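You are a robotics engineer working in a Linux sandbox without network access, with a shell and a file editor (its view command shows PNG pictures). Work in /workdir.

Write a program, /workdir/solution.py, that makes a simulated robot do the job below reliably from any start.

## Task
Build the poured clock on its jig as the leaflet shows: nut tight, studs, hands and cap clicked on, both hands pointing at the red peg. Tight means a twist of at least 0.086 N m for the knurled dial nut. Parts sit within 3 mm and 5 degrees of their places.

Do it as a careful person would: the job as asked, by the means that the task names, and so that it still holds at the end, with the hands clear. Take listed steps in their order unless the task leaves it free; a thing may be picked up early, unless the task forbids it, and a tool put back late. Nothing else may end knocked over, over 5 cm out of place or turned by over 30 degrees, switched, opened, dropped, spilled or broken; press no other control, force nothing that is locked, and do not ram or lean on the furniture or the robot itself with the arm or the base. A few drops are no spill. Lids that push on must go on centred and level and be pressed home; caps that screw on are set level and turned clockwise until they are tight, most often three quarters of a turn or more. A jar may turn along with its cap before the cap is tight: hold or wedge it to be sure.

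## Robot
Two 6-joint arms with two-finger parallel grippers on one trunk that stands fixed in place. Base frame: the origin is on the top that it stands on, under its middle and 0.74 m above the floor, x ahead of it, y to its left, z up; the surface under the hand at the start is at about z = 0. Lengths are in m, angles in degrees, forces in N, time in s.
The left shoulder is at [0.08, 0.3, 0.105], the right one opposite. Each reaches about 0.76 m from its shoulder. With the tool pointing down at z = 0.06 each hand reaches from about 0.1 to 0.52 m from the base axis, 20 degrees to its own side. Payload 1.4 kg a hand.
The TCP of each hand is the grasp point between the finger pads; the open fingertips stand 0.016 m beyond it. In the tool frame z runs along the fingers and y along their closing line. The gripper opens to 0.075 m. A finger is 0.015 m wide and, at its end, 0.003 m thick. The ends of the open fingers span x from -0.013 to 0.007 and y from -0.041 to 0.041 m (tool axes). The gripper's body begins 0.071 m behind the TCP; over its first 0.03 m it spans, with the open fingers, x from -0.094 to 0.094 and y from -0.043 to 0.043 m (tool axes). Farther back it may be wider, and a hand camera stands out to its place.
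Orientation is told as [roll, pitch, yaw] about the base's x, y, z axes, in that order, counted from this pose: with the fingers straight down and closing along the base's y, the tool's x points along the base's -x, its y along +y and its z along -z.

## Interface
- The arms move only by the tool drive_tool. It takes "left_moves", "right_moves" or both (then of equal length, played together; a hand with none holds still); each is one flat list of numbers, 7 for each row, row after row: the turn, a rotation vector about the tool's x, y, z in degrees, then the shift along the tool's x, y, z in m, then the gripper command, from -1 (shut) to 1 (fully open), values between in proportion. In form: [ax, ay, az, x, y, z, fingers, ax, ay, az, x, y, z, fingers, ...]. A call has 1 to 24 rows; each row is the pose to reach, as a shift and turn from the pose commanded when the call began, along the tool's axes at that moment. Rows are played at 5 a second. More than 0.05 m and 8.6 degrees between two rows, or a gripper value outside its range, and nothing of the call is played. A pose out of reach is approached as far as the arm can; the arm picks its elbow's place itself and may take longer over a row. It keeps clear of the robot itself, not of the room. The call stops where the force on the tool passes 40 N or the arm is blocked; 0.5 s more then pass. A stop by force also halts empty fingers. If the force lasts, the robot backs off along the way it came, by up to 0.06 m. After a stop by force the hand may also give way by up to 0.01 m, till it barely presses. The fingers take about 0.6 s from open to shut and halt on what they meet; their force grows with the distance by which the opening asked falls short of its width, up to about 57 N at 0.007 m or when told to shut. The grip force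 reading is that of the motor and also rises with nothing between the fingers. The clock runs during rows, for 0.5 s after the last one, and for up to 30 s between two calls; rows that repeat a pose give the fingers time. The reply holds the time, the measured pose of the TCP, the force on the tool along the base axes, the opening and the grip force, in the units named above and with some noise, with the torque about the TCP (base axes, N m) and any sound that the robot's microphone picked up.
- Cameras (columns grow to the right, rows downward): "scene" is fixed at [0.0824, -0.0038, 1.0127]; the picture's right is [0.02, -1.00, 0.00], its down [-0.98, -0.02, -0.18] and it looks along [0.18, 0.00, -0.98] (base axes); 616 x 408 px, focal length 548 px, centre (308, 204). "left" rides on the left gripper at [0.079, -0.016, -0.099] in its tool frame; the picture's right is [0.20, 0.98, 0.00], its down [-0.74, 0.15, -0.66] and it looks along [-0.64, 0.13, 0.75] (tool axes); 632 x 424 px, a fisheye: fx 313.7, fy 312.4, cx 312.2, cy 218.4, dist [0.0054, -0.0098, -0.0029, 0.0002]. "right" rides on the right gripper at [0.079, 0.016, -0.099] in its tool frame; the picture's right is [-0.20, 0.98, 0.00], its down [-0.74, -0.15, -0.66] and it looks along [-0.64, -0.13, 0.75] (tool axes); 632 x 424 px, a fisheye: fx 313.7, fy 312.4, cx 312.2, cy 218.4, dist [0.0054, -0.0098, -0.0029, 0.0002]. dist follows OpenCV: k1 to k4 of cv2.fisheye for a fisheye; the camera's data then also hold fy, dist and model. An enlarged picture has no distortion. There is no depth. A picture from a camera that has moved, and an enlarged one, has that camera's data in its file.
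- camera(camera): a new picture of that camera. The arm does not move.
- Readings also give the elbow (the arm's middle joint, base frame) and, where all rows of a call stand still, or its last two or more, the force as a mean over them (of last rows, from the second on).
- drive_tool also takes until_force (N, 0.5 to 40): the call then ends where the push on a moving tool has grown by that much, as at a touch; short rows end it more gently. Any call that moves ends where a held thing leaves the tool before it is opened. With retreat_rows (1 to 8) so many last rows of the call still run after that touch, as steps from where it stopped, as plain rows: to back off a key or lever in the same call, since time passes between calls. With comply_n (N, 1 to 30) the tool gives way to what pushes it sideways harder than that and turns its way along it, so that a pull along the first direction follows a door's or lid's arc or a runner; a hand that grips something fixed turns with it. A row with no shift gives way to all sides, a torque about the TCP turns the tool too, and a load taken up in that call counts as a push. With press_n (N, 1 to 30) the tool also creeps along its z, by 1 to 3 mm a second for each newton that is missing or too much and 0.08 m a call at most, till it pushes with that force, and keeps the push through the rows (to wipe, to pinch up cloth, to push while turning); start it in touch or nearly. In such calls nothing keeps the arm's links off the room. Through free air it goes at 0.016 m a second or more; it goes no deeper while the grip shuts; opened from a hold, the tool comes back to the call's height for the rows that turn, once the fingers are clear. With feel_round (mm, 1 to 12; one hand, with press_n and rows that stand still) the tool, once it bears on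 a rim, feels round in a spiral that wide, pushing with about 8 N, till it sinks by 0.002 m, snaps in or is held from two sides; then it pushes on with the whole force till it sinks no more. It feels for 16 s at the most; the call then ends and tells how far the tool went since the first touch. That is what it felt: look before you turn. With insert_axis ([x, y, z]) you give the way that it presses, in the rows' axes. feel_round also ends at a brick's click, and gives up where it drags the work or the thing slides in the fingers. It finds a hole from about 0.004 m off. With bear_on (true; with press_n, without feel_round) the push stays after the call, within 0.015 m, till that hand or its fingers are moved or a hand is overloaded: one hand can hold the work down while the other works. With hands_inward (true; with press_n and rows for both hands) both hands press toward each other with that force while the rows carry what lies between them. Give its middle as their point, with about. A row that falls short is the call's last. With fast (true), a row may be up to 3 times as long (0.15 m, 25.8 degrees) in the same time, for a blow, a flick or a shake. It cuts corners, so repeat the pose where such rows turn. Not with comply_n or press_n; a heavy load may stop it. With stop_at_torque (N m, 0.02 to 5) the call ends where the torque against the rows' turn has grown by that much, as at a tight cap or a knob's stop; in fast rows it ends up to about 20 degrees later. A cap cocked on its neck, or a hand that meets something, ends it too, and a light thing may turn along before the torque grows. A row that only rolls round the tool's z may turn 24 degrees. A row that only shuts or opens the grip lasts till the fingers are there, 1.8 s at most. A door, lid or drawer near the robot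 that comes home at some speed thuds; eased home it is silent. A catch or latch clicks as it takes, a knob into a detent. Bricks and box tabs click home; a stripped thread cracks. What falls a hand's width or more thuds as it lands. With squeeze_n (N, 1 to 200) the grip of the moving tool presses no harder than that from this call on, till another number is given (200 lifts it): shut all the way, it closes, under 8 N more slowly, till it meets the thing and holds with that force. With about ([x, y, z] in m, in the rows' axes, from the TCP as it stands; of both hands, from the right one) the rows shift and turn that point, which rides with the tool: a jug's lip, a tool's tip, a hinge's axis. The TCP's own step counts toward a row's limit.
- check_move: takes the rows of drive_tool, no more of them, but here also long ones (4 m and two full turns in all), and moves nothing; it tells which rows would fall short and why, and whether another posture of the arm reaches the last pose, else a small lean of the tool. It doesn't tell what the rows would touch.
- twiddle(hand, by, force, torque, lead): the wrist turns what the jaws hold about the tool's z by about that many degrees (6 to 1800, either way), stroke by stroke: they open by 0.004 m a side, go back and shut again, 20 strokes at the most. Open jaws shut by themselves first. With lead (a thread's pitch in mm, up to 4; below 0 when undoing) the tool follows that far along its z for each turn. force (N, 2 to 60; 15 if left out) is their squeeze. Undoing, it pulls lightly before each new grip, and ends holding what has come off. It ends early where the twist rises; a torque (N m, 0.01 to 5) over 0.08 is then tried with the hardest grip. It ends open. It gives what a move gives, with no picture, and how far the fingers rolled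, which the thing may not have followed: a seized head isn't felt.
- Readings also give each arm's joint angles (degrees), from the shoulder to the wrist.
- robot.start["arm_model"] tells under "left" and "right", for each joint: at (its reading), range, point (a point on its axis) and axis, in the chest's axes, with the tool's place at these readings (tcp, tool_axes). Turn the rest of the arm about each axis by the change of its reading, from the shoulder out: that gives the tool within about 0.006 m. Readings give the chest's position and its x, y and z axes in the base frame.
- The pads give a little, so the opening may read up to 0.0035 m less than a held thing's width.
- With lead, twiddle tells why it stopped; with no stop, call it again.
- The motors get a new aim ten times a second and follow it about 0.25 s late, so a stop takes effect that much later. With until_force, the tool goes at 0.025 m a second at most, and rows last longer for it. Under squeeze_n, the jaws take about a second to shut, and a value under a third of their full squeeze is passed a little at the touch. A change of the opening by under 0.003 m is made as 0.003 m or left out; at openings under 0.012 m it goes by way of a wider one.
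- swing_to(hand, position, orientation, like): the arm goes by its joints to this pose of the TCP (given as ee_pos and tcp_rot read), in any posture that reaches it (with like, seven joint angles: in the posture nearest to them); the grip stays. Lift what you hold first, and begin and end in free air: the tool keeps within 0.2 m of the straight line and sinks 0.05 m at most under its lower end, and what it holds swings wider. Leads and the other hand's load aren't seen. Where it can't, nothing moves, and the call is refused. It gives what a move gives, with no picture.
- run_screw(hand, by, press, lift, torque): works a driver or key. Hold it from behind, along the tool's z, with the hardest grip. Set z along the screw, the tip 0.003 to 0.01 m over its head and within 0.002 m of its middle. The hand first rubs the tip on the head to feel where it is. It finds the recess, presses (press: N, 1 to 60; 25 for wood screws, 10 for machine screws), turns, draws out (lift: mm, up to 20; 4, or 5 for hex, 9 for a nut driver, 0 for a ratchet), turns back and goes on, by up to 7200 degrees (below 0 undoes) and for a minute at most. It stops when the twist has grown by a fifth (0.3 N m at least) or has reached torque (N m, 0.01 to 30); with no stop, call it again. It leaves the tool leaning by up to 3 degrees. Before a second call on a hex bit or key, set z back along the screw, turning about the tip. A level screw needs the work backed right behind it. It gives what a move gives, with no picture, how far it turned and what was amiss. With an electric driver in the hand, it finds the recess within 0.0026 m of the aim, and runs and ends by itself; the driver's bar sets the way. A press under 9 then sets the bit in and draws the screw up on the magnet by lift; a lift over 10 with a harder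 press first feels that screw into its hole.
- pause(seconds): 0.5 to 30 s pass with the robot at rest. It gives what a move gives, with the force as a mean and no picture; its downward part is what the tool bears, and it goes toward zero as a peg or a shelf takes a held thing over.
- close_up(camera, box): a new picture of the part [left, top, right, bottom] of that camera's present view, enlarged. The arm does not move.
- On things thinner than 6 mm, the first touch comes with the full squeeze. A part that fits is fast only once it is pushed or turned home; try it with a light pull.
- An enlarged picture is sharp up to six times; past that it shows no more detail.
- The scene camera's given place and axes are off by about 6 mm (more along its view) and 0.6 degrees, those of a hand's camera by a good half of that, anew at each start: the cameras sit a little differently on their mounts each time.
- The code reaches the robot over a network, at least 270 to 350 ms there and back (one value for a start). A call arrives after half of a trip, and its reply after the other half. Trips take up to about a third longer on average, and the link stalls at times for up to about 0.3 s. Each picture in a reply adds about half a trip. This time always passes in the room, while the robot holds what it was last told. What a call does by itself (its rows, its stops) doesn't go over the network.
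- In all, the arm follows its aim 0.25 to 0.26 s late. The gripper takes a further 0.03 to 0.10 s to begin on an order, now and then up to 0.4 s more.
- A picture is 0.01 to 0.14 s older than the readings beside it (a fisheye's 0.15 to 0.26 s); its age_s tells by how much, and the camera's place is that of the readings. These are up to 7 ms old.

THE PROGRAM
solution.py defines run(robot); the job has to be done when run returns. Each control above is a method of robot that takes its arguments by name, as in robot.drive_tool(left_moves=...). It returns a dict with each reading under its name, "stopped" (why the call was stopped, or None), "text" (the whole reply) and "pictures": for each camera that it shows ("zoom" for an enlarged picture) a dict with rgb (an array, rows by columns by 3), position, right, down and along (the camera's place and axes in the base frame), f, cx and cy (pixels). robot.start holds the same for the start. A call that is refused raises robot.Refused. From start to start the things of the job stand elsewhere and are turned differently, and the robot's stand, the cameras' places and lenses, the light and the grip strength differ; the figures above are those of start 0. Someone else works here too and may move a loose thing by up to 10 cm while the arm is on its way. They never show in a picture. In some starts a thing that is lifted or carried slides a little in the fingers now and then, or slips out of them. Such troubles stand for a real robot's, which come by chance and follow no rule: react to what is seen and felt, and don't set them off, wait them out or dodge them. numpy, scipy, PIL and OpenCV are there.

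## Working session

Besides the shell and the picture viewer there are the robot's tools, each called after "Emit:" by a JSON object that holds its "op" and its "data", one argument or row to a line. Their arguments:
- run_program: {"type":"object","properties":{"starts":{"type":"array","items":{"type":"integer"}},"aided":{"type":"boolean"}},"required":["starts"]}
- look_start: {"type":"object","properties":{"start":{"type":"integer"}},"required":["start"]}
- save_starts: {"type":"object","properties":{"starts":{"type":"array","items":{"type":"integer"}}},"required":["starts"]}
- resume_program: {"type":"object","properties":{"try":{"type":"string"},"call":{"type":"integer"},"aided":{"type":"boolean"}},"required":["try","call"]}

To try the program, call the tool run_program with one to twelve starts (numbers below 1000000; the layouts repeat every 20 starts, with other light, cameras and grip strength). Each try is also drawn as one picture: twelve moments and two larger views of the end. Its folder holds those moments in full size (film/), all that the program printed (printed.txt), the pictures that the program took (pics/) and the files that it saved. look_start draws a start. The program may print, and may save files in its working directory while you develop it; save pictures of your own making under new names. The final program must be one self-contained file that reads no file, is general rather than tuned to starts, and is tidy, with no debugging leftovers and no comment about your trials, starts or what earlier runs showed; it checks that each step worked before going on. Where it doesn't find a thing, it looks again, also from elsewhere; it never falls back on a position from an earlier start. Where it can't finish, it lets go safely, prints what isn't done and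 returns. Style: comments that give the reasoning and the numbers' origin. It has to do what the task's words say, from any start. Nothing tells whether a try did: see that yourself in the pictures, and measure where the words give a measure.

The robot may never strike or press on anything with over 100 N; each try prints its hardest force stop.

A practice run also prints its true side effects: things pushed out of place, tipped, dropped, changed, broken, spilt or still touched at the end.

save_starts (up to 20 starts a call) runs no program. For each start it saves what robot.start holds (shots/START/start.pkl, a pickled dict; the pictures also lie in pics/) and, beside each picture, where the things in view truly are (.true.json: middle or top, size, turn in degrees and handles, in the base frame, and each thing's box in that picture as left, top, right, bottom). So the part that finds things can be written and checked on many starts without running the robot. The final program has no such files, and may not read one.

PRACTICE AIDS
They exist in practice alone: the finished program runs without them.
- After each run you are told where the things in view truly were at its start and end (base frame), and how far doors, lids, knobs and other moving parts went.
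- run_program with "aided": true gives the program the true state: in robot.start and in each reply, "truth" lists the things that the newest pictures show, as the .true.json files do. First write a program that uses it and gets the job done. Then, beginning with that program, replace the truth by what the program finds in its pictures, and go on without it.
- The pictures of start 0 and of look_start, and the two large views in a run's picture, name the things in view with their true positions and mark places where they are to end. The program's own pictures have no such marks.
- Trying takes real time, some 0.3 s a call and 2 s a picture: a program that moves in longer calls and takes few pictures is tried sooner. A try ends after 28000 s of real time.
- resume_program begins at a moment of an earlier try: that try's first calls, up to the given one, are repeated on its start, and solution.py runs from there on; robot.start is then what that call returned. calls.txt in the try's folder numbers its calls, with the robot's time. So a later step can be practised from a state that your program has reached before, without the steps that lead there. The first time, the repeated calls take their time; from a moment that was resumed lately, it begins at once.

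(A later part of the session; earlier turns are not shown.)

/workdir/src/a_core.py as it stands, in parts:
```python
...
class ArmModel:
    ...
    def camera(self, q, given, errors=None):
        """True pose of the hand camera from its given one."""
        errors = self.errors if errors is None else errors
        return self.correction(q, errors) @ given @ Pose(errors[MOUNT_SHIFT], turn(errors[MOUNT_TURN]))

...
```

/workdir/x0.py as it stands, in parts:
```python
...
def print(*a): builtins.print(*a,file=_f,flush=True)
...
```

```bash
cd /workdir && cat src/i_steps.py
```

```text
# ---------------------------------------------------------------- mounting a part

def line_up(bench, arm, seat, mark, height):
    """Bring the load to a height over its seat, and return the seat as it is seen from here.

    mark is a thing that is fixed to the seat. Both it and the load are measured in the same picture, so that
    the arm's own errors cancel.
    """
    for _ in range(3):
        edges = bench.look(arm, [arm.load] + [mark], 3 * MM)
        beside = [thing for thing in bench.fixed if thing.kind.name != "board"]
        bench.check_hold(arm, edges, beside)
        hidden_by = [arm.load] + [thing for thing in beside if thing.kind is not mark.kind]
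        score, pose = fit(edges, mark.shape, [mark.pose], 4 * MM, [0, 0, mark.shape is JIG, 2, 2, 0], hidden_by)
        if score < SEEN:
            raise Lost(f"the seat of the {arm.load.kind.name} is not where it was")
        seat, mark.pose = pose @ mark.pose.inv() @ seat, pose
        goal = seat @ arm.load.held.inv()
        miss = length(flat(goal.p - arm.pose.p))
        note("line up", score, seat.p * 1000, (goal.p - arm.pose.p) * 1000, turn_of(goal.R @ arm.pose.R.T))
        if miss > 0.3 * MM:
            arm.go(goal.moved(UP * height), shake=0.4)
        if miss < 1.5 * MM:
            break
    return seat


def feel_round(arm, _):
    """The robot's own search, for a hub whose bore has caught the shaft: circling only drags that round the shaft."""
    arm.drive(([0.0] * 6 + [arm.fingers]) * 3, press_n=3, feel_round=3, insert_axis=(-UP @ arm.read_pose.R).tolist())
    arm.aim = None


def sinks(arm, seat, height, searches):
    """Lower the load to a height over its seat, past a rim that could stop it; tells whether it got there.

    Friction leaves the hand up to 1.5 mm high; each height is chosen 3.5 mm or more under its rim.
    """
    goal = (seat @ arm.load.held.inv()).moved(UP * height)

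    def is_down():
        return arm.pose.p[2] - goal.p[2] < 2.1 * MM
    arm.go(goal, stride=1.5 * MM, touch=True, shake=0.3)
    note("sink", height * 1000, (arm.pose.p - goal.p) * 1000, arm.reading("wrist_force"))
    if not is_down() and arm.pose.p[2] - goal.p[2] < 3.5 * MM:
        arm.go(goal.moved(-UP * 1.5 * MM), touch=True, shake=0.3)
        note("  circled nudge", (arm.pose.p - goal.p) * 1000, arm.reading("wrist_force"))
    for seek in searches:
        if not is_down():
            # Bearing on the rim with 2 mm of command, about 4 N, the part can slide.
            arm.go(bearing_on := Pose(flat(goal.p, arm.pose.p[2] - 2 * MM), goal.R), touch=True)
            seek(arm, bearing_on)
            arm.go(goal, stride=1.5 * MM, touch=True, shake=0.3)
            note("  circled " + seek.__name__, height * 1000, (arm.pose.p - goal.p) * 1000, arm.reading("wrist_force"))
    return is_down()


def lay(bench, arm, goal):
    """Set the load down; past its last rim nothing can hold it up."""
    arm.go(goal.moved(-UP * 0.5 * MM), stride=1.5 * MM, touch=True, shake=0.3)
    note("laid", (arm.pose.p - goal.p) * 1000, arm.reading("wrist_force"))
    return True


def lay_face(bench, arm, goal):
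    """The pinch lets the face tilt, so its peg hole can be left on the peg's tip, 8 mm up: then it is swung to and fro."""
    face = arm.load
    seat = goal @ face.held
    for swing in (0, 2, -2, 4, -4):
        lay(bench, arm, about(seat.p, UP * swing) @ goal)
        bench.check_hold(arm)
        note("face flat", face.pose.p * 1000, tilt_of(face.pose), (face.pose @ [PEG_RADIUS * MM, 0, 0])[2] * 1000)
        if max(face.pose.p[2], (face.pose @ [PEG_RADIUS * MM, 0, 0])[2]) < seat.p[2] + 4 * MM:
            return True
    return False


def press(bench, arm, goal):
    """Press the load home; tells whether it snapped.

    That takes about 15 N, and the soft arm gives 2 N for each mm of command. From 25 N on, a push on a stud would
    tip the face over the jig's posts.
    """
    for depth in np.arange(1, 17, 1.25) * MM:
        if not bench.cell.unsnapped or arm.reading("wrist_force")[2] > 21 or arm.pose.p[2] < goal.p[2] - 3 * MM:
            break
        arm.go(goal.moved(-UP * depth), touch=True)
    note("pressed", depth * 1000, arm.reading("wrist_force"), (arm.pose.p - goal.p) * 1000, int(not bench.cell.unsnapped))
    return not bench.cell.unsnapped


def point_and_press(bench, arm, goal):
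    """A hand cannot be turned once it is home, so its blade gets a last look while the hub is free on the shaft."""
    hand = arm.load
    wanted = bearing((goal @ hand.held).R[:, 0])
    for _ in range(3):
        bench.check_hold(arm, hidden_by=bench.mounted("face"))
        error = wrap(bearing(hand.pose.R[:, 0]) - wanted)
        note("blade off by", error)
        if abs(error) < 1:
            break
        goal = about(hand.pose.p, -UP * error) @ Pose(flat(arm.pose.p, goal.p[2]), arm.pose.R)
        arm.go(goal.moved(UP * 1.5 * MM), touch=True, shake=0.3)
    return press(bench, arm, goal)


def mount(bench, name, seat, mark, looks, rims, finish):
    """Fetch a part, put it on its seat and see that it sits there.

    looks: the heights (mm) at which it is lined up; rims: the further heights that it has to sink to.
    """
    arm, seat = bench.fetch(name, [seat @ Pose(R=turn(UP * yaw)) for yaw in range(0, 360, KINDS[name].period or 15)])
    thing, bench.cell.unsnapped = arm.load, 1
    arm.travel((seat @ thing.held.inv()).moved(UP * (looks[0] + 2) * MM), shake=0.4)
    # Only a part that is held for pressing stays put in the fingers under the 8 N of the robot's own search.
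    searches = {press: [circle, feel_round], point_and_press: [feel_round]}.get(finish, [circle])
    for _ in range(3):
        for height in (*looks, *rims):
            if height != looks[0] and not sinks(arm, seat, height * MM, searches):
                break
            if height in looks:
                seat = line_up(bench, arm, seat, mark, height * MM)
        else:
            if finish(bench, arm, seat @ thing.held.inv()):
                bench.release(arm)
                thing.pose, thing.floor = seat, seat.p[2]
                # What has snapped home is fast, even if the light leaves its outline faint.
                bench.spot(arm, thing, 2.5 * MM, needed=SEEN if bench.cell.unsnapped else 0)
                bench.fixed.append(thing)
                return thing
        arm.go((seat @ thing.held.inv()).moved(UP * looks[0] * MM), stride=3 * MM, shake=0.4)
    raise Stuck(f"the {name} does not go onto its seat")


# ---------------------------------------------------------------- the leaflet's steps

def on_shaft(bench, height):
    """The pose at this height (mm) over the movement's underside, on its axis and facing the red peg."""
    pegged = (bench.mounted("face") or [bench.the("jig")])[0]
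    return Pose(bench.the("movement").pose.p + UP * height * MM, turn(UP * bearing(pegged.pose.R[:, 0])))


def as_mark(thing, shape=None):
    return Thing(thing.kind, thing.pose, shape=shape)


def shaft_mark(bench):
    """The shaft with all that is mounted on it over the face."""
    bodies = [(0, 0, SHAFT_PROFILE)] + [drum(radius, z, z + height) for name, radius, z, height in [
        ("nut", 10.8, NUT_SEAT, 8), ("hour hand", 7.5, HOUR_SEAT, 7.6), ("minute hand", 7.5, MINUTE_SEAT, 7.6)]
        if bench.mounted(name)]
    return as_mark(bench.the("movement"), Shape(bodies, spacing=0.5))


# Heights over the movement's underside (mm). The nut first rests on the thread's start, 4 mm over its seat.
WASHER_SEAT, FACE_SEAT, NUT_SEAT, NUT_START, HOUR_SEAT, MINUTE_SEAT, CAP_SEAT = 16, 20, 25, 29, 34, 41.7, 49.5


def mount_movement(bench):
    jig = bench.the("jig")
    mount(bench, "movement", jig.pose.moved(UP * 18 * MM), as_mark(jig), [12], [4], lay)


def mount_washer(bench):
    mount(bench, "washer", on_shaft(bench, WASHER_SEAT), as_mark(bench.the("movement")), [42, 21], [13], lay)


def mount_face(bench):
    mount(bench, "face", on_shaft(bench, FACE_SEAT), as_mark(bench.the("jig")), [39], [17, 10, 3], lay_face)


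def start_nut(bench):
    mount(bench, "nut", on_shaft(bench, NUT_START), shaft_mark(bench), [29, 8], [0.5], lay)


def nut_strokes(bench, point):
    """The arm, lean and yaws (clockwise) of the longest stroke round the nut; an upright hand is preferred."""
    strokes = []
    for arm, lean in itertools.product(bench.cell.arms.values(), (0, 8, 16, 24)):
        planner = bench.planner(arm, bench.the("nut"))
        yaws = bearing(arm.outward(point)) + np.arange(105, -106, -7)
        for free, run in itertools.groupby(yaws, lambda yaw: planner.cost(tips_at(point, yaw, lean), 0.031) < 4):
            strokes.append((arm, lean, list(run) if free else []))
    return max(strokes, key=lambda stroke: len(stroke[2]) - stroke[1] - 20 * length(stroke[0].outward(point)))


def nut_height(bench, arm):
    """Measure the shaft and the nut on it; returns how far the nut still stands over its seat."""
    nut, movement = bench.the("nut"), bench.the("movement")
    edges, hidden_by = bench.look(arm, [nut], 0.012), bench.mounted("face")
    poses = [movement.pose.moved(UP * z * MM) for z in np.arange(-1, 2.1, 0.5)]
    score, shaft = fit(edges, SHAFT, poses, 3 * MM, [0, 0, 0, 1, 1, 1], hidden_by + [nut])
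    poses = [shaft.moved(UP * z * MM) for z in np.arange(NUT_SEAT - 1, NUT_START + 3, 0.5)]
    nut_score, nut.pose = fit(edges, NUT, poses, 0.3 * MM, [0, 0, 0, 0.1, 0.1, 1], [Thing(None, shaft, shape=SHAFT)])
    note("nut", score, nut_score, shaft.p * 1000, (nut.pose.p - shaft.p) * 1000)
    if min(score, nut_score) < SEEN:
        raise Lost("the nut is not seen on the shaft")
    return nut.pose.p[2] - shaft.p[2] - NUT_SEAT * MM


def tighten_nut(bench):
    """Turn the nut down stroke by stroke, till the twist stops the hand twice running with the nut on the face.

    The stop is set a good third over the 0.086 N m that count as tight, and goes by the twist beyond the joints'
    friction. The nut takes six turns; the fingers stay level with its middle all the way.
    """
    nut = bench.the("nut")
    arm, lean, yaws = nut_strokes(bench, on_shaft(bench, NUT_SEAT + 2).p)
    arm, height = bench.use(arm.hand), on_shaft(bench, NUT_SEAT + 2).p[2]
    note("strokes", arm.hand, lean, yaws[0], yaws[-1])

    def grips(yaws):
        return [tips_at(flat(nut.pose.p, height), yaw, lean) for yaw in yaws]
    arm.travel(grips(yaws)[0].moved(UP * 0.016), 0.031, shake=0.3)
    nut_height(bench, arm)
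    arm.go(grips(yaws)[0], stride=3 * MM, shake=0.3)
    turned, stops = 0.0, 0
    while turned < 4000:
        arm.set_fingers(0, 7, squeeze_n=nut.kind.squeeze)
        if abs(arm.width - nut.kind.width) > 3 * MM:
            raise Lost("the fingers have missed the nut")
        first = arm.pose
        # Once it has stopped, the nut is tried again with a new grip and at under half the speed.
        stroke = np.arange(yaws[0], yaws[0] - 60, -3) if stops else yaws
        stopped = arm.go(*grips(stroke[1:]), touch=True, stop_at_torque=0.12)["stopped"]
        angle = (bearing(first.R[:, 1]) - bearing(arm.pose.R[:, 1]) + 20) % 360 - 20
        turned, stops = turned + max(angle, 20), stops + 1 if stopped else 0
        note("stroke", angle, turned, stopped, arm.reading("ft_torque"), arm.reading("wrist_force"), arm.width * 1000)
        arm.set_fingers(0.031, 4)
        if stops > 1 and nut_height(bench, arm) < 0.8 * MM:
            arm.go(arm.pose.moved(UP * 0.022), stride=6 * MM)
            return
        arm.go(*grips([yaw for yaw in yaws[::-1] if yaw > yaws[0] - angle] or yaws[:1]), shake=0.3)
    raise Trouble("the nut does not get tight")


def mount_stud(bench):
    face = bench.the("face")
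    holes = [face.pose @ Pose(np.array([x, y, 5]) * MM) for x, y in STUD_HOLES]
    seat = Pose(next(hole for hole in holes if gaps(hole.p + 4 * MM * UP, bench.mounted("stud")) > 0.01).p)
    mount(bench, "stud", seat, Thing(face.kind, seat, shape=HOLE), [7.5], [1], press)


def mount_hour_hand(bench):
    mount(bench, "hour hand", on_shaft(bench, HOUR_SEAT), shaft_mark(bench), [23.5, 10.5], [1], point_and_press)


def mount_minute_hand(bench):
    mount(bench, "minute hand", on_shaft(bench, MINUTE_SEAT), shaft_mark(bench), [15.5, 9.5], [1], point_and_press)


def mount_cap(bench):
    mount(bench, "cap", on_shaft(bench, CAP_SEAT), shaft_mark(bench), [7.5], [1], press)


def read_dial(bench, *hands):
    """Measure the face from above; returns by how many degrees each of these hands points past the peg's hole."""
    face = bench.the("face")
    arm = bench.use("right")
    bench.face_toward(arm, Thing(face.kind, on_shaft(bench, 50), shape=CAP), -4, beyond=0.03)
    edges, on_top = Edges(arm.close_up(face.pose @ FACE.points, 0)), [t for t in bench.fixed if t.pose.p[2] > face.pose.p[2]]
    for thing in (face, *hands):
        poses = [about(thing.pose.p, UP * yaw) @ thing.pose for yaw in range(-20, 21, 2)]
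        hidden_by = [other for other in on_top if other.pose.p[2] > thing.pose.p[2]]
        score, thing.pose = fit(edges, thing.shape, poses, 4 * MM, [0, 0, 3, 2, 2, 0], hidden_by)
        note("dial", thing.kind.name, score, thing.pose.p * 1000, bearing(thing.pose.R[:, 0]))
        if score < SEEN:
            raise Lost(f"the {thing.kind.name} is not seen on the clock")
    shaft = bench.the("movement")
    shaft.pose = Pose(flat(face.pose.p, shaft.pose.p[2]), shaft.pose.R)
    return [wrap(bearing(hand.pose.R[:, 0]) - bearing(face.pose.R[:, 0])) for hand in hands]


def seat_afresh(bench, thing, angle):
    """Take a pressed part again, ease it up by 2.5 mm, which frees it but keeps it on its pin, turn it and press it."""
    arm, seat = bench.use("right"), about(thing.pose.p, UP * angle) @ thing.pose
    plan = bench.planner(arm, thing).plan(thing, upright_grips(thing), lambda held: [(0, seat)])
    if plan:
        bench.grip(arm, thing, *plan[:2])
        goal = about(thing.pose.p, UP * angle) @ arm.pose
        arm.go(arm.pose.moved(UP * 2.5 * MM), goal.moved(UP * 2.5 * MM), touch=True, shake=0.3)
        press(bench, arm, goal)
        bench.release(arm)
        thing.pose = seat


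def check_seat(bench):
    """See that the part pressed last has stayed home, and that a hand points at the peg.

    The peg has a degree of play in the face, so a hand that is over 3.5 degrees off the face's hole is set again.
    """
    thing = bench.fixed[-1]
    for allowed in (3.5, 3.5, 5):
        error = read_dial(bench, thing)[0] if thing.kind.period else 0
        note("hand off by", float(error), bench.cell.unsnapped)
        if abs(error) < allowed and not bench.cell.unsnapped:
            return
        if allowed < 5:
            seat_afresh(bench, thing, -error)
    raise Trouble(f"the {thing.kind.name} does not sit as it should")


def check_hands(bench):
    errors = read_dial(bench, bench.the("hour hand"), bench.the("minute hand"))
    if max(map(abs, errors)) > 5:
        raise Trouble("a hand has turned away from the peg")


# What each step achieves, and its stages; a stage that goes wrong is begun again by itself.
STEPS = [("movement in the nest", mount_movement),
         ("washer on the shaft", mount_washer),
         ("face on the shaft and the peg", mount_face),
         ("nut tight", start_nut, tighten_nut, read_dial),
         *[(f"stud {number} clicked in", mount_stud, check_seat) for number in (1, 2, 3, 4)],
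         ("hour hand clicked on, pointing at the peg", mount_hour_hand, check_seat),
         ("minute hand clicked on, pointing at the peg", mount_minute_hand, check_seat),
         ("cap clicked on, with both hands still at the peg", mount_cap, check_seat, check_hands)]


def attempt(bench, stage):
    """Do a stage; where it goes wrong, put down what is held, look round if a thing is lost, and begin again."""
    trouble = None
    for _ in range(6):
        try:
            bench.put_away()
            if isinstance(trouble, Lost):
                bench.look_round()
            return stage(bench)
        except (Lost, Stuck) as error:
            note("LOST", error)
            trouble = error
    raise trouble


def stand_clear(cell):
    """Park both arms. A load that found no better place is lowered till it touches, and left there."""
    for arm in sorted(cell.arms.values(), key=lambda arm: abs(arm.pose.p[1])):
        with contextlib.suppress(Trouble):
            if arm.load is not None:
                arm.go(Pose(flat(arm.pose.p, TIP_Z), arm.pose.R), stride=5 * MM, touch=True, until_force=12)
                arm.load = None
                arm.set_fingers(min(arm.width + LET_GO, FULL_OPENING), 4)
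        with contextlib.suppress(Trouble):
            park(arm)


def run(robot):
    cell, bench, steps = Cell(robot), None, list(STEPS)
    try:
        bench = Bench(cell)
        while steps:
            for stage in steps[0][1:]:
                attempt(bench, stage)
            steps.pop(0)
        print("The clock is built.")
    except Trouble as trouble:
        print(f"Stopped, as {trouble}. Not done: {'; '.join(step[0] for step in steps)}.")
        with contextlib.suppress(Trouble):
            if bench:
                bench.put_away()
    finally:
        stand_clear(cell)
```

```bash
cd /workdir && cat src/d_fit.py && sed -n '/^class Posture/,$p' src/g_find.py
```

```text
# ---------------------------------------------------------------- fitting outlines to pictures

class Shape:
    """A part's edges in its own frame, given in mm.

    turned: upright bodies of revolution (x, y, [(radius, z), ...] from the bottom up);
    blocks: convex prisms (corners anticlockwise, bottom, top);
    rings: circles (x, y, radius, z) such as the mouths of holes; lines: open polylines;
    cushion: a square box with rounded edges (half width, height, radius), of which only the outline shows clearly.
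    """

    def __init__(self, turned=(), blocks=(), rings=(), lines=(), cushion=None, spacing=1.0):
        self.turned = [(np.array([x, y, 0]) * MM, np.array(profile) * MM) for x, y, profile in turned]
        self.blocks = [(np.array(corners) * MM, low * MM, high * MM) for corners, low, high in blocks]
        self.spacing = spacing * MM
        lines = [np.array(points) * MM for points in lines]
        for corners, low, high in self.blocks:
            lines += [np.array([(*c, z) for c in [*corners, corners[0]]]) for z in (low, high)]
            lines += [np.array([(*c, low), (*c, high)]) for c in corners]
        pieces = [self._along(a, b) for points in lines for a, b in zip(points, points[1:])]
        pieces += [self._ring(*np.array(ring) * MM) for ring in rings]
        # A blunt corner of a profile shows only where it is the outline: where just one of its faces is in sight.
        self.blunt, self.cones = [], []
        for axis, profile in self.turned:
            normals = np.vstack([(0, -1), unit(np.diff(profile, axis=0))[:, ::-1] * [1, -1], (0, 1)])
            self.cones += [(axis, *cone) for cone in zip(profile, profile[1:], normals[1:]) if cone[2][0] > 0.05]
            for corner, below, above in zip(profile, normals, normals[1:]):
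                ring = self._ring(*axis[:2], *corner)
                if below @ above < 0.65:
                    pieces.append(ring)
                else:
                    out = np.cross(ring[:, 3:], UP)
                    self.blunt.append((ring, *(out * normal[0] + UP * normal[1] for normal in (below, above))))
        self.sharp = np.vstack(pieces)
        self.points = np.vstack([self.sharp] + [ring for ring, _, _ in self.blunt])[:, :3]
        self.rounding = 0.0
        if cushion:
            half, height, self.rounding = np.array(cushion) * MM
            box = np.array([[-half, -half, 0], [half, half, height]])
            self.core = box + [[self.rounding], [-self.rounding]]
            ends = np.array(list(itertools.product(*self.core.T)))
            self.spine = np.vstack([self._along(a, b) for a, b in itertools.combinations(ends, 2) if sum(a != b) == 1])
            self.points = np.vstack([self.points, self.spine[:, :3] + self.rounding * np.sign(self.spine[:, :3] - box.mean(0))])
        self.bounds = np.array([self.points.min(0), self.points.max(0)])

    def _along(self, a, b):
        count = max(int(round(length(np.subtract(b, a)) / self.spacing)), 1)
        points = a + np.outer((np.arange(count) + 0.5) / count, np.subtract(b, a))
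        return np.c_[points, np.tile(unit(np.subtract(b, a)), (count, 1))]

    def _ring(self, x, y, radius, z):
        a = np.linspace(0, 2 * np.pi, max(int(2 * np.pi * radius / self.spacing), 8), endpoint=False)
        return np.c_[x + radius * np.cos(a), y + radius * np.sin(a), z + 0 * a, -np.sin(a), np.cos(a), 0 * a]

    def distance(self, points):
        """Roughly how far the points (own frame) lie outside the shape; below 0 inside it."""
        x, y, z = np.moveaxis(points, -1, 0)
        solids = []
        for axis, profile in self.turned:
            radius = np.interp(z, profile[:, 1], profile[:, 0])
            solids.append(np.max([np.hypot(x - axis[0], y - axis[1]) - radius, profile[0, 1] - z, z - profile[-1, 1]], 0))
        for corners, low, high in self.blocks:
            sides = zip(corners, unit(np.roll(corners, -1, 0) - corners))
            solids.append(np.max([along[1] * (x - a[0]) - along[0] * (y - a[1]) for a, along in sides] + [low - z, z - high], 0))
        if self.rounding:
            solids.append(np.linalg.norm(points - np.clip(points, *self.core), axis=-1) - self.rounding)
        return np.min(solids, 0)

    def hides(self, points, eye, skin=0.05 * MM):
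        """Which points the shape hides from the eye (own frame)."""
        if not (self.turned or self.blocks):
            return np.zeros(len(points), bool)
        return (self.distance(sight_lines(points, eye, self.bounds + [[-MM], [MM]])) < -skin).any(1)

    def edges(self, eye):
        """Points and directions of the edges that show from eye (own frame); 4 mm of the eye's place hardly matter."""
        return self._edges(*np.round(eye / (4 * MM)))

    @functools.lru_cache(400)
    def _edges(self, *steps):
        eye, pieces = np.array(steps) * 4 * MM, [self.sharp]
        for ring, below, above in self.blunt:
            sight = eye - ring[:, :3]
            pieces.append(ring[np.sum(sight * below, 1) * np.sum(sight * above, 1) < 0])
        for axis, low, high, normal in self.cones:
            toward = eye - axis
            cosine = (low[0] - normal[1] / normal[0] * (toward[2] - low[1])) / max(length(toward[:2]), 1e-6)
            for sign in (-1, 1) if abs(cosine) < 1 else ():
                out = heading(bearing(toward) + sign * np.degrees(np.arccos(cosine)))
                pieces.append(self._along(axis + low[0] * out + low[1] * UP, axis + high[0] * out + high[1] * UP))
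        if self.rounding:
            out = self.rounding * unit(np.cross(self.spine[:, 3:], eye - self.spine[:, :3]))
            pieces += [self.spine + sign * np.c_[out, 0 * out] for sign in (1, -1)]
        edges = np.vstack(pieces)
        edges = edges[~self.hides(edges[:, :3], eye)]
        return edges[:, :3], edges[:, 3:]


def sight_lines(points, eye, bounds):
    """Points along the way from each point to the eye, spread over the stretch that lies within a box."""
    way = unit(eye - points)
    crossings = (bounds[:, None] - points) / np.where(np.abs(way) < 1e-6, 1e-6, way)
    enter = np.maximum(crossings.min(0).max(1), 0.3 * MM)
    leave = np.maximum(crossings.max(0).min(1), enter)
    steps = enter[:, None] + (leave - enter)[:, None] * np.linspace(0, 1, 36) ** 1.5
    return points[:, None] + way[:, None] * steps[..., None]


# The fingers in the tool frame, measured in close-ups. The edge on the camera's side is straight.
TIP_Z, TIP_NEAR, TIP_FAR = 16 * MM, 6 * MM, -4.4 * MM
# By the height over the tip: the far edge, which ramps away at 45 degrees and then flares, and the thickness.
FINGER_PROFILE = np.array([(0, -4.4, 2.6), (16, -20, 5.6), (36, -40, 12), (54, -58, 20), (64, -78, 25), (70, -96, 25)]) * MM


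def finger_section(up):
    return (np.interp(up, FINGER_PROFILE[:, 0], FINGER_PROFILE[:, column]) for column in (1, 2))


def behind_fingers(points, eye, opening, margin=0.5 * MM):
    """Which points the fingers or the gripper's body hide from the eye (tool frame)."""
    bounds = np.array([[-0.094, -0.06, -0.09], [0.013, 0.06, TIP_Z + margin]])
    x, y, z = np.moveaxis(sight_lines(points, eye, bounds), -1, 0)
    up = TIP_Z - z
    across = np.abs(y) - opening / 2
    far, thickness = finger_section(up)
    finger = (up > -margin) & (x < TIP_NEAR + margin) & (x > far - margin) & (across > -margin) & (across < thickness + margin)
    return (finger | ((z < margin - 0.071) & (x < 0.012 + margin) & (x > -0.094) & (np.abs(y) < 0.043 + margin))).any(1)


class Edges:
    """A picture prepared for outline fitting."""

    def __init__(self, picture):
        self.picture = picture
        self.image = cv2.GaussianBlur(np.sqrt(picture.rgb.astype(np.float32) + 8), (0, 0), 1.2)
        gx, gy = (cv2.Sobel(self.image, cv2.CV_32F, dx, 1 - dx, scale=0.125) for dx in (1, 0))
        xx, yy, xy = (gx * gx).sum(2), (gy * gy).sum(2), (gx * gy).sum(2)
        # The slope that counts as half an edge: well over the grain, which the flattest quarter of the picture shows.
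        self.floor = max(4 * np.sqrt(np.percentile(xx + yy, 25)), 0.04)
        # Edge direction as a doubled angle, so that clutter averages out to nothing.
        self.field = np.dstack([xx - yy, 2 * xy]) / (xx + yy + self.floor ** 2)[..., None]
        self.blurred = {}

    def outline(self, shape, pose, hidden_by=()):
        """The shape's visible edge points in the base frame, their pixels and the edges' normals there."""
        picture = self.picture
        points, directions = shape.edges(pose.inv() @ picture.pose.p)
        points, directions = pose @ points, directions @ pose.R.T
        pixels = picture.project(points)
        along = picture.project(points + 0.1 * MM * directions) - pixels
        keep = picture.inside(pixels, 4)
        if shape is not FINGER:
            keep &= ~behind_fingers(picture.tool.inv() @ points, picture.tool.inv() @ picture.pose.p, picture.opening)
        nearer = points + MM * unit(picture.pose.p - points)  # so that a surface does not hide what rests on it
        for other in hidden_by:
            keep &= ~other.shape.hides(other.pose.inv() @ nearer, other.pose.inv() @ picture.pose.p, -0.3 * MM)
        return points[keep], pixels[keep], unit(along[keep])[:, ::-1] * [1, -1]

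    def scores(self, pixels, normals, shifts, blur):
        """How well the outline lies along edges (0 for chance, near 1 for all of it) at each pixel shift."""
        if blur not in self.blurred:
            self.blurred[blur] = cv2.GaussianBlur(self.field, (0, 0), blur)
        doubled = np.c_[normals[:, 0] ** 2 - normals[:, 1] ** 2, 2 * normals[:, 0] * normals[:, 1]]
        found = sample(self.blurred[blur], shifts[:, None] + pixels)
        return np.einsum("snc,nc->s", found, doubled) / max(len(pixels), 1)

    def offsets(self, pixels, normals, reach):
        """Pixels along each normal to the best edge near by, and how distinct that edge is (0 to 1)."""
        steps = np.arange(-reach - 1.5, reach + 2, 0.5)
        profile = sample(self.image, pixels[:, None] + normals[:, None] * steps[:, None])
        slope = np.linalg.norm(profile[:, 2:] - profile[:, :-2], axis=2)
        peaks = np.zeros_like(slope[:, 1:-1])
        middle = slope[:, 1:-1]
        is_peak = (middle >= slope[:, :-2]) & (middle >= slope[:, 2:])
        peaks[is_peak] = np.sqrt(middle[is_peak])
        best = np.argmax(peaks * np.exp(-0.7 * (steps[2:-2] / reach) ** 2), 1)
        rows = np.arange(len(best))
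        before, top, after = (slope[rows, best + i] for i in range(3))
        refined = 0.25 * (before - after) / np.minimum(before - 2 * top + after, -1e-6)
        return steps[2:-2][best] + np.clip(refined, -0.25, 0.25), is_peak[rows, best] * top ** 2 / (top ** 2 + self.floor ** 2)


def nudged(pose, change):
    """A pose turned about its own origin (degrees) and shifted (mm), both along the base axes."""
    return Pose(pose.p + change[3:] * MM, turn(change[:3]) @ pose.R)


CHANCE = 0.2  # the score that an outline can get where there is no such thing


def search(edges, shape, poses, reach, hidden_by=()):
    """Try each pose shifted level by up to reach; returns the best place of each, likeliest first."""
    picture, found = edges.picture, []
    for pose in poses:
        _, pixels, normals = edges.outline(shape, pose, hidden_by)
        if len(pixels) < 12:
            continue
        thinned = slice(None, None, max(len(pixels) // 120, 1))
        middle = picture.project(pose.p)
        radius = reach * picture.focal[0] / length(pose.p - picture.pose.p)
        step = max(int(round(radius / 22)), 2)
        grid = np.arange(-(radius // step), radius // step + 1) * step
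        shifts = np.stack(np.meshgrid(grid, grid), -1).reshape(-1, 2)
        shifts = shifts[np.linalg.norm(shifts, axis=1) <= radius]
        scores = edges.scores(pixels[thinned], normals[thinned], shifts, step * 0.8)
        place = picture.on_level(middle + shifts[scores.argmax()], pose.p[2])
        found.append(((scores.max() - CHANCE / 2) * len(pixels), Pose(place, pose.R)))
    return [pose for _, pose in sorted(found, key=lambda entry: -entry[0])]


FAR_REACHES = (40, 30, 20, 14, 9, 6, 4, 3, 2.5)  # pixels within which an edge is sought, round after round


def refine(views, shape, pose, spread, hidden_by=(), reaches=FAR_REACHES[4:], frame=np.eye(3)):
    """Least squares of a shape's pose on the edges of one or more pictures; returns (score, pose).

    spread: how far the pose may be off, in degrees about and mm along the axes of frame.
    """
    basis = np.vstack([np.c_[frame, 0 * frame], np.c_[0 * frame, frame]]) * np.array(spread, float)
    first, state = pose, np.zeros(6)
    for reach in reaches:
        rows = []
        for edges in views:
            points, pixels, normals = edges.outline(shape, pose, hidden_by)
            if len(points) < 6:
                continue
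            offsets, weights = edges.offsets(pixels, normals, reach)
            motions = [np.radians(np.cross(b[:3], points - pose.p)) + b[3:] * MM for b in basis.T]
            slope = [100 * np.sum((edges.picture.project(points + 0.01 * m) - pixels) * normals, 1) for m in motions]
            rows.append(np.c_[np.transpose(slope), offsets, weights])
        if not rows:
            return 0.0, pose
        rows, step = np.vstack(rows), np.zeros(6)
        slope, offsets, weights = rows[:, :6], rows[:, 6], rows[:, 7]
        for _ in range(6):
            # Neighbouring points err together, so each counts as if good to 2 pixels only.
            trust = weights / (1 + ((offsets - slope @ step) / (0.3 * reach)) ** 2) ** 2 / 2.0 ** 2
            step = np.linalg.solve(slope.T * trust @ slope + np.eye(6), slope.T * trust @ offsets - state)
        state += step
        pose = nudged(first, basis @ state)
    outlines = [(edges, *edges.outline(shape, pose, hidden_by)[1:]) for edges in views]
    total = sum(len(pixels) * edges.scores(pixels, normals, np.zeros((1, 2)), 0.7)[0]
                for edges, pixels, normals in outlines if len(pixels))
    return float(total / max(sum(len(pixels) for _, pixels, _ in outlines), 12)), pose


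def explained(edges, shape, score, pose, hidden_by):
    """How much edge a fit explains. The score alone would take a stud with its stem up for an upright one."""
    return (score - CHANCE) * len(edges.outline(shape, pose, hidden_by)[1])


def fit(edges, shape, poses, reach, spread, hidden_by=()):
    """The best (score, pose) of a shape in one picture, starting from rough poses that are good to reach."""
    fits = [refine([edges], shape, pose, spread, hidden_by) for pose in search(edges, shape, poses, reach, hidden_by)[:5]]
    return max(fits, key=lambda entry: explained(edges, shape, *entry, hidden_by), default=(0.0, poses[0]))
class Posture:
    """Fits a part that can tumble to a steep and a flat close-up. A verdict is (evidence, both scores, pose)."""

    def __init__(self, thing, views, hidden_by):
        self.kind, self.views, self.hidden_by = thing.kind, views, hidden_by
        self.shape = CAP_ENDS if thing.shape is CAP else thing.shape
        self.place = flat(thing.middle, thing.floor)

    def tipped(self, tilt):
        return [self.kind.resting(self.place, turn(UP * yaw) @ turn([0, tilt, 0])) for yaw in range(0, 360 if tilt % 180 else 1, 15)]

    def verdict(self, poses, free=False):
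        """free: the tilt is fitted too, and the flat view tells how far along the steep one's line of sight it lies."""
        steep, low = self.views
        spread = [8 * free, 8 * free, 10, 3, 3, 0]
        score, pose = fit(steep, self.shape, poses, 10 * MM, spread, self.hidden_by)
        sight = unit(pose.p - steep.picture.pose.p)
        along = [pose.moved(sight * way * MM) for way in (range(-12, 13, 3) if free else [0])]
        low_score, other = fit(low, self.shape, along, (2.5 if free else 4) * MM, spread, self.hidden_by)
        evidence = (explained(steep, self.shape, score, pose, self.hidden_by)
                    + explained(low, self.shape, low_score, other, self.hidden_by))
        if free:
            ways = np.linalg.lstsq(np.c_[sight, unit(low.picture.pose.p - other.p)], other.p - pose.p, rcond=None)[0]
            pose = pose.moved(sight * ways[0])
        return evidence, score, low_score, pose

    def on_floor(self, things):
        """The best verdict among the ways in which it rests on a level floor."""
        choices = [[pose] for pose in upright_poses(self.kind, self.place, np.eye(3), things)]
        for poses in map(self.tipped, self.kind.tilts):
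            choices += [poses[i:i + 4] for i in range(0, len(poses), 4)]
        return max(map(self.verdict, choices), key=lambda verdict: verdict[0])

    def anyhow(self):
        """The best verdict at any tilt and height, as it may lean on something or be caught in a hole."""
        poses = [pose for tilt in range(0, 181, 15) for pose in self.tipped(tilt)]
        likely = []
        for edges in self.views:
            fits = [refine([edges], self.shape, pose, [10, 10, 10, 3, 3, 0], self.hidden_by, FAR_REACHES[3:])
                    for pose in search(edges, self.shape, poses, 13 * MM, self.hidden_by)[:40]]
            fits.sort(key=lambda entry: -explained(edges, self.shape, *entry, self.hidden_by))
            likely += [self.kind.resting(self.place, pose.R) for _, pose in fits[:5]]
        return max((self.verdict([pose], free=True) for pose in likely + poses[:1]), key=lambda verdict: verdict[0])
```

```bash
cd /workdir && ls -d */ | tail -20; ls runs 2>/dev/null | tail; cat lg.py; python3 lg.py 037s33 520 560 | cut -c1-200
```

```text
__pycache__/
pics/
runs/
shots/
src/
start0/
sv/
v/
035_start14
035_start16
035_start4
036_start13
037_start11
037_start15
037_start22
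037_start30
037_start33
037_start36
import sys,re
# lg.py 029s1 a b [c]: notes (c: calls) between two call numbers
d='/workdir/runs/'+sys.argv[1].replace('s','_start'); a,b=int(sys.argv[2]),int(sys.argv[3])
for l in open(d+('/calls.log' if len(sys.argv)>4 else '/dbg.txt')):
    m=re.match(r'\[?(\d+)',l)
    if m and a<=int(m[1])<=b and 'CHECK' not in l and 'close_up' not in l:
        l=re.sub(r'drive_tool \{[^}]*\} . rows=|last=\[[^]]*\]| t=[\d.]+ wall=[\d.]+|stopped=None|T=\[[^]]*\]','',l); print(re.sub(r'\s+',' ',l).replace('[ ','[')[:150])
[525] posture stud 0.70 0.74 [275.5 -157.7 16. ] 90.00 [-2.2 1.8 0. ] 272.01 
[539] plan stud 7.79 (285,-164,27 y-33 l-28) 26.00 (232,-166,34 y45 l48) 
[543] spot stud 0.67 [275.4 -158. 16. ] 90.00 [-0. -0.4 0. ] 
[545] miss [-0.5 0.4 0.3] 
[546] width 12.50 
[547] spot stud 0.60 [275.3 -158.3 16. ] 90.00 [0.1 -0. -0. ] 
[549] hold stud 0.24 [-0. 0. 0.] [0. -0.5 0.2] 
[549] NOTE slid stud 0.55 [-0. 0. -2.] [-0. -2.6 0.3] 
[552] FAILED ile "solution.py", line 1851, in mount 
```

```bash
cd /workdir && grep -E "^(54[89]|55[0-9])" runs/037_start33/calls.log | cut -c1-420; grep -E "^ *(549|550|551|552)" runs/037_start33/calls.txt | cut -c1-1200; cat dev.py | head -80
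```

```text
548 drive_tool {} r rows=4 last=[ -0.    0.2   0.1   7.3  -0.5 -12.5  -1. ] -> p=[ 284.4 -163.3   39.8] z=[-22.9  14.3 -50.5] F=[ 0.6  0.1 -1.8] T=[ 0. -0.  0.] w=12.5 gf=50.2 t=1380.2 wall=1.3 stopped=None 
549 close_up {'camera': 'right', 'box': [272, 142, 362, 232]} t=None wall=1.0 stopped=None 
550 drive_tool {} r rows=24 last=[-13.9 -64.6 -79.   35.3 -26.8  17.3  -1. ] -> p=[ 231.1 -167.9  104.5] z=[ 29.9  28.2 -39.9] F=[0.2 1.2 1.8] T=[ 0.  0. -0.] w=12.5 gf=49.4 t=1386.2 wall=4.0 stopped=None 
551 drive_tool {} r rows=20 last=[-1.2 -2.1 -1.9 44.7  1.6 43.8 -1. ] -> p=[ 231.  -168.   104.4] z=[ 29.9  28.2 -39.9] F=[-0.3  1.2  1.7] T=[ 0.   0.1 -0. ] w=12.5 gf=50.5 t=1387.6 wall=1.1 stopped=None 
552 drive_tool {} r rows=20 last=[-1.2 -2.1 -1.9 44.6  1.5 43.8 -1. ] -> p=[ 231.  -168.   104.3] z=[ 29.9  28.2 -39.9] F=[1.3 0.9 0.9] T=[-0.1  0.1 -0.1] w=12.5 gf=50.4 t=1389.1 wall=1.2 stopped=None 
553 drive_tool {} r rows=2 last=[-0.   0.   0.  -0.2 -0.  -0.2 -1. ] -> p=[ 231.  -168.   104.3] z=[ 29.9  28.2 -39.9] F=[0.9 0.5 1.8] T=[-0.1  0.1 -0.1] w=12.5 gf=50.8 t=1390.4 wall=0.9 stopped=None 
554 check_move {} r rows=7 last=[-1.2 -2.1 -1.9 54.   2.  45.5 -1. ] -> p=[ 231.  -168.   104.3] z=[ 29.9  28.2 -39.9] F=[0.9 0.5 1.8] T=[-0.1  0.1 -0.1] w=12.5 gf=50.8 t=None wall=1.2 stopped=None 
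555 check_move {} r rows=7 last=[ 9.8 -2.3  8.4 53.4  4.2 45.  -1. ] -> p=[ 231.  -168.   104.3] z=[ 29.9  28.2 -39.9] F=[0.9 0.5 1.8] T=[-0.1  0.1 -0.1] w=12.5 gf=50.8 t=None wall=0.3 stopped=None 
556 check_move {} r rows=7 last=[  9.6  -1.5   8.3  91.1 -60.6   9.1  -1. ] -> p=[ 231.  -168.   104.3] z=[ 29.9  28.2 -39.9] F=[0.9 0.5 1.8] T=[-0.1  0.1 -0.1] w=12.5 gf=50.8 t=None wall=0.2 stopped=None 
557 check_move {} r rows=8 last=[ 20.8  -2.2  18.5  71.1 -26.3  26.9  -1. ] -> p=[ 231.  -168.   104.3] z=[ 29.9  28.2 -39.9] F=[0.9 0.5 1.8] T=[-0.1  0.1 -0.1] w=12.5 gf=50.8 t=None wall=0.3 stopped=None 
558 check_move {} r rows=7 last=[  9.8  -2.    8.3  72.2 -28.5  26.9  -1. ] -> p=[ 231.  -168.   104.3] z=[ 29.9  28.2 -39.9] F=[0.9 0.5 1.8] T=[-0.1  0.1 -0.1] w=12.5 gf=50.8 t=None wall=0.3 stopped=None 
559 check_move {} r rows=7 last=[ -1.4  -1.7  -2.   72.9 -30.5  27.5  -1. ] -> p=[ 231.  -168.   104.3] z=[ 29.9  28.2 -39.9] F=[0.9 0.5 1.8] T=[-0.1  0.1 -0.1] w=12.5 gf=50.8 t=None wall=0.3 stopped=None 
549 1380.5 s close_up
550 1386.2 s drive_tool
551 1387.6 s drive_tool
552 1389.1 s drive_tool
# development hooks, appended after the sources
import pickle as _pk, time as _time, os as _os, re as _re
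np.set_printoptions(precision=1,suppress=True,linewidth=200)
_dbg=open('dbg.txt','a'); _N=[0]; _CELL=[None]; _P=[0]
def _fmt(w):
    return f'{w:.2f}' if isinstance(w,float) else str(w)
def note(*w): _dbg.write(f'[{_N[0]}] '+' '.join(map(_fmt,w))+'\n'); _dbg.flush()
_call=Cell.call
_log=open('calls.log','a')
def _logged(self,name,**k):
    _CELL[0]=self; t=_time.time(); r=_call(self,name,**k); _N[0]+=1
    if 'truth' in r and r['truth']: self.truth=r['truth']
    o={a:b for a,b in k.items() if not a.endswith('_moves')}
    hs=[h for h in HANDS if h+'_moves' in k or k.get('hand')==h]
    s=f"{_N[0]} {name} {o} "
    for h in hs:
        a=self.arms[h]; m=k.get(h+'_moves')
        s+=f"{h[0]} rows={len(m)//7 if m else 0} last={np.array(m[-7:])*[1,1,1,1e3,1e3,1e3,1] if m else ''} -> p={a.pose.p*1000} z={a.pose.R[:,2]*57.3} F={a.reading('wrist_force')} T={a.reading('ft_torque')} w={a.width*1000:.1f} gf={a.reading('finger_force')} "
    extra=[l for l in r['text'].split('\n') if not _re.match(r'(left|right|chest|clock)[_ :]|taken|[\d.]+ times',l)]
    _log.write(s+f"t={r.get('clock')} wall={_time.time()-t:.1f} stopped={r['stopped']} {extra if extra else ''}\n"); _log.flush()
    return r
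Cell.call=_logged
_placed0=Arm._placed
def _placed1(self,data):
    p=_placed0(self,data); p.n=_N[0]; p.width=self.width
    _os.makedirs('pk',exist_ok=True); _pk.dump(dict(data=data,pose=(p.pose.p,p.pose.R),tool=(p.tool.p,p.tool.R),hand=p.hand,q=p.q,width=p.width,truth=getattr(self.cell,'truth',None)),open(f'pk/{_N[0]:04d}.pkl','wb'))
    return p
Arm._placed=_placed1
def _ov(e,shape,P,hidden_by):
    p=e.picture
    if hasattr(p,'n'):
        p.ov=getattr(p,'ov',[])+[e.outline(shape,P,hidden_by)[1]]; _pk.dump(p.ov[-4:],open(f'pk/{p.n:04d}.ov','wb'))
_fit0=fit
def fit(e,shape,poses,reach,spread,hidden_by=()):
    sc,P=_fit0(e,shape,poses,reach,spread,hidden_by); _ov(e,shape,P,hidden_by); return sc,P
_ch0=Bench.check_hold
def _ch(self,arm,edges=None,hidden_by=()):
    edges=edges or self.look(arm,[arm.load],4*MM); _ch0(self,arm,edges,hidden_by); _ov(edges,arm.load.shape,arm.load.pose,hidden_by)
Bench.check_hold=_ch
import io as _io, types as _ty, traceback as _tb
class _Pk(_pk.Pickler):
    def persistent_id(self,o):
        if isinstance(o,(Shape,Kind)):
            for k,v in globals().items():
                if v is o and k.isupper(): return ('g',k)
            if isinstance(o,Kind): return ('k',o.name)
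        if isinstance(o,type) and globals().get(o.__name__) is o: return ('g',o.__name__)
        if o is _CELL[0].robot: return ('r',)
def checkpoint(bench,i):
    _Pk(open(f'ck{i}.pkl','wb')).dump((bench,_N[0])); note('CHECKPOINT',i,_N[0])
def from_checkpoint(robot,path):
    class U(_pk.Unpickler):
        def persistent_load(self,p): return globals()[p[1]] if p[0]=='g' else KINDS[p[1]] if p[0]=='k' else robot
    bench,_N[0]=U(open(path,'rb')).load(); bench.cell.readings=robot.start; _CELL[0]=bench.cell; return bench
STAGES=[s for step in STEPS for s in step[1:]]; _I=[0]
_att0=attempt
def attempt(bench,stage):
    if not stage.__name__.startswith(('check','read')): checkpoint(bench,_I[0]); note('=====',stage.__name__.replace('mount_',''),_I[0])
    _I[0]+=1
    try: _att0(bench,stage)
    except Exception: note('FAILED',_tb.format_exc()[-700:]); raise
def dev_run(robot,ck=None,first=0,last=99):
    bench=from_checkpoint(robot,f'/workdir/runs/{ck}/ck{first}.pkl'); _I[0]=first
    for s in STAGES[first:last]: attempt(bench,s)
    stand_clear(bench.cell); note('ALL DONE')
_run0=run
def run(robot):
    _run0(robot); note('ALL DONE' if _I[0]==len(STAGES) else 'END')
def _ps(P):
    lean=np.degrees(np.arctan2(P.R[:,2]@np.cross(P.R[:,1],UP),-P.R[2,2]))
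    return f'({P.p[0]*1000:.0f},{P.p[1]*1000:.0f},{P.p[2]*1000:.0f} y{bearing(np.cross(P.R[:,1],UP)):.0f} l{lean:.0f})'
Pose.__str__=_ps
```

```bash
cd /workdir && cat > solution.py <<'E'
import numpy as np
def run(robot):
    d=np.array([0,0,0,.0447,.0016,.0438,0]); g=np.array([0]*6+[-1])
    rows=[float(v) for k in (0,.2,.4,.6,.8,1) for v in d*k+g]
    print(robot.check_move(right_moves=rows)['text'][:900])
    r=robot.drive_tool(right_moves=rows); print(r['stopped']); print([l for l in r['text'].split('\n') if not l.startswith(('left','chest'))])
    robot.camera(camera='scene')
E
```

```text
(no output)
```

Emit:
{"op": "resume_program", "data": {
  "try": "037_start33",
  "call": 550
}}

```text
start 33: the program ran to its end; ended at 1388 s after 3 calls; force stops 0; side effects: ck mark0 is still touched; picture: runs/038_start33/film.png
truly, at the start (base frame, m): clock jig middle [0.334, 0.001, 0.023], turned -96.0 degrees; clock movement middle [0.314, -0.172, 0.036], turned 166.0 degrees; rubber washer middle [0.306, -0.249, 0.018], turned -85.0 degrees; poured clock face middle [0.312, 0.281, 0.034], turned -53.0 degrees; knurled dial nut middle [0.274, -0.365, 0.013], turned -132.0 degrees; hour stud middle [0.278, -0.159, 0.016], turned 175.0 degrees; hour stud middle [0.241, -0.202, 0.02], turned -85.0 degrees; hour stud middle [0.27, -0.25, 0.016], turned 153.0 degrees; hour stud middle [0.229, -0.302, 0.016], turned -150.0 degrees; short hour hand middle [0.39, -0.242, 0.02], turned -85.0 degrees; long minute hand middle [0.381, -0.298, 0.02], turned -85.0 degrees; centre cap middle [0.331, -0.356, 0.014], turned 7.0 degrees; clock face board middle [0.312, 0.281, 0.016], turned -53.0 degrees; clock parts board middle [0.326, -0.248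, 0.011], turned -85.0 degrees; purple t-shirt middle [0.568, 0.397, 0.035], its own corners (two of the hem, then the upper outer ends) [[0.649, 0.392, 0.002], [0.573, 0.374, 0.001], [0.552, 0.495, 0.001], [0.629, 0.324, 0.003]], the middle of its top edge [0.476, 0.45, 0.002], 17% lying open; pair of blue shorts middle [0.583, -0.434, 0.034], its own corners (two of the hem, then the upper outer ends) [[0.629, -0.444, 0.001], [0.62, -0.315, 0.001], [0.516, -0.316, 0.006], [0.49, -0.464, 0.002]], the middle of its top edge [0.563, -0.358, 0.001], 18% lying open
truly, at the end (base frame, m): clock jig middle [0.334, 0.001, 0.023], turned -96.0 degrees; clock movement middle [0.333, 0.002, 0.045], turned -96.0 degrees; poured clock face middle [0.333, 0.002, 0.04], turned -96.0 degrees; knurled dial nut middle [0.333, 0.002, 0.047], turned -99.0 degrees; hour stud middle [0.237, -0.162, 0.094], turned -19.0 degrees; hour stud middle [0.274, 0.008, 0.046], turned -74.0 degrees; hour stud middle [0.34, 0.062, 0.046], turned -165.0 degrees; hour stud middle [0.393, -0.004, 0.046], turned -152.0 degrees; short hour hand middle [0.389, -0.241, 0.02], turned -85.0 degrees; long minute hand middle [0.38, -0.297, 0.02], turned -85.0 degrees; centre cap middle [0.33, -0.355, 0.014], turned 7.0 degrees; clock parts board middle [0.325, -0.247, 0.011], turned -85.0 degrees; clock face board middle [0.312, 0.281, 0.016], turned -53.0 degrees; purple t-shirt middle [0.568, 0.397, 0.035], its own corners (two of the hem, then the upper outer ends) [[0.649, 0.392, 0.002], [0.573, 0.374, 0.001], [0.552, 0.495, 0.001], [0.629, 0.324, 0.003]], the middle of its top edge [0.476, 0.45, 0.002], 17% lying open; clock leaflet middle [0.593, 0.044, 0.133], turned -95.0 degrees; pair of blue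 shorts middle [0.583, -0.434, 0.034], its own corners (two of the hem, then the upper outer ends) [[0.629, -0.444, 0.001], [0.62, -0.315, 0.001], [0.516, -0.316, 0.006], [0.49, -0.464, 0.002]], the middle of its top edge [0.563, -0.358, 0.001], 18% lying open
right hand would fall short: row 2, 3, 4, 5, 6 (row 2: the arm would meet the robot's body; short by 0.013 m and 0.0 degrees; another posture of the arm reaches the last pose)
None
['clock: 1387.8', 'right_ee_pos: [0.2355, -0.1676, 0.1044]', 'right_tcp_rot: [-0.2, -45.4, 42.6]', 'right_wrist_force: [0.4, 1.5, 1.4]', 'right_ft_torque: [0.0, 0.03, -0.05]', 'right_grip_width: 0.0125', 'right_finger_force: 49.8', 'right_joint angles: [33.6, -46.4, 0.0, 146.2, 35.2, 83.8, -6.4]', 'right_elbow: [-0.0832, -0.3952, 0.287]', "right hand out of reach, approached as far as the arm can: row 2 (row 2: the arm would meet the robot's body; short by 0.013 m and 0.0 degrees)", "right joints allow a turn about the tool's z of: [140.0, -120.0]"]
```

```bash
cd /workdir && sed -n '/^class Picture/,/^def sample/p' src/a_core.py && sed -n '/^class Trouble/,/^def /p' src/a_core.py && cat ed.py && grep -n "search(" src/*.py | cut -c1-110
```

```text
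class Picture:
    """A picture with its lens and the pose of its camera (columns: right, down, along)."""

    def __init__(self, data):
        self.rgb = data["rgb"]
        axes = np.column_stack([data["right"], data["down"], data["along"]])
        self.given = Pose(data["position"], Rotation.from_matrix(axes).as_matrix())
        self.pose = self.given
        self.focal = np.array([data["f"], data.get("fy", data["f"])])
        self.centre = np.array([data["cx"], data["cy"]])
        self.dist = np.array(data["dist"]) if data.get("model") == "fisheye" else None
        self.size = np.array(self.rgb.shape[1::-1])

    def _stretch(self, angle):
        return 1 + sum(k * angle ** (2 * i + 2) for i, k in enumerate(self.dist))

    def pixels_of(self, v):
        """Pixels of directions in the camera's axes."""
        if self.dist is None:
            return self.centre + self.focal * v[..., :2] / np.maximum(v[..., 2:], 1e-4)
        off_axis = np.linalg.norm(v[..., :2], axis=-1, keepdims=True)
        angle = np.minimum(np.arctan2(off_axis, v[..., 2:]), 1.5)
        return self.centre + self.focal * angle * self._stretch(angle) * unit(v[..., :2])

    def project(self, points):
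        return self.pixels_of(self.pose.inv() @ points)

    def rays(self, pixels):
        """Unit directions, in the camera's axes, of pixels."""
        v = (np.asarray(pixels, float) - self.centre) / self.focal
        if self.dist is None:
            return unit(np.concatenate([v, np.ones_like(v[..., :1])], -1))
        angle = bent = np.linalg.norm(v, axis=-1, keepdims=True)
        for _ in range(6):
            angle = bent / self._stretch(angle)
        return np.concatenate([np.sin(angle) * unit(v), np.cos(angle)], -1)

    def on_level(self, pixels, z):
        """Where the pixels' rays meet the level z."""
        d = self.rays(pixels) @ self.pose.R.T
        return self.pose.p + d * (z - self.pose.p[2]) / np.minimum(d[..., 2:], -1e-3)

    def inside(self, pixels, margin=0):
        return np.all((pixels >= margin) & (pixels <= self.size - 1 - margin), axis=-1)


def sample(image, pixels):
class Trouble(Exception):
    """A step that cannot be finished."""


class Lost(Trouble):
    """A thing is not where it should be, or has left the fingers."""


class Stuck(Trouble):
    """A move does not work out, though it may from another grip."""


def note(*words):
def sub(p,old,new):
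    p='/workdir/src/'+p if '/' not in p and p[1]=='_' else p
    s=open(p).read(); assert s.count(old)==1,(p,old[:60],s.count(old)); open(p,'w').write(s.replace(old,new))
def between(p,a,b,new):
    p='/workdir/src/'+p if '/' not in p and p[1]=='_' else p
    s=open(p).read(); assert s.count(a)==1,(p,a,s.count(a)); i=s.index(a); j=len(s) if b is None else s.index(b,i+1); open(p,'w').write(s[:i]+new+s[j:])
src/c_arm.py:168:        short = re.search(r"fall short: ([^(]*)", text)
src/d_fit.py:193:def search(edges, shape, poses, reach, hidden_by=()):
src/d_fit.py:256:    fits = [refine([edges], shape, pose, spread, hidden_by) for pose in search(edges, shape, 
src/g_find.py:259:                    for pose in search(edges, self.shape, poses, 13 * MM, self.hidden_by)[:4
src/h_bench.py:342:                    for start in search(edges, thing.shape, slid, 0, hidden_by)[:3]]
```

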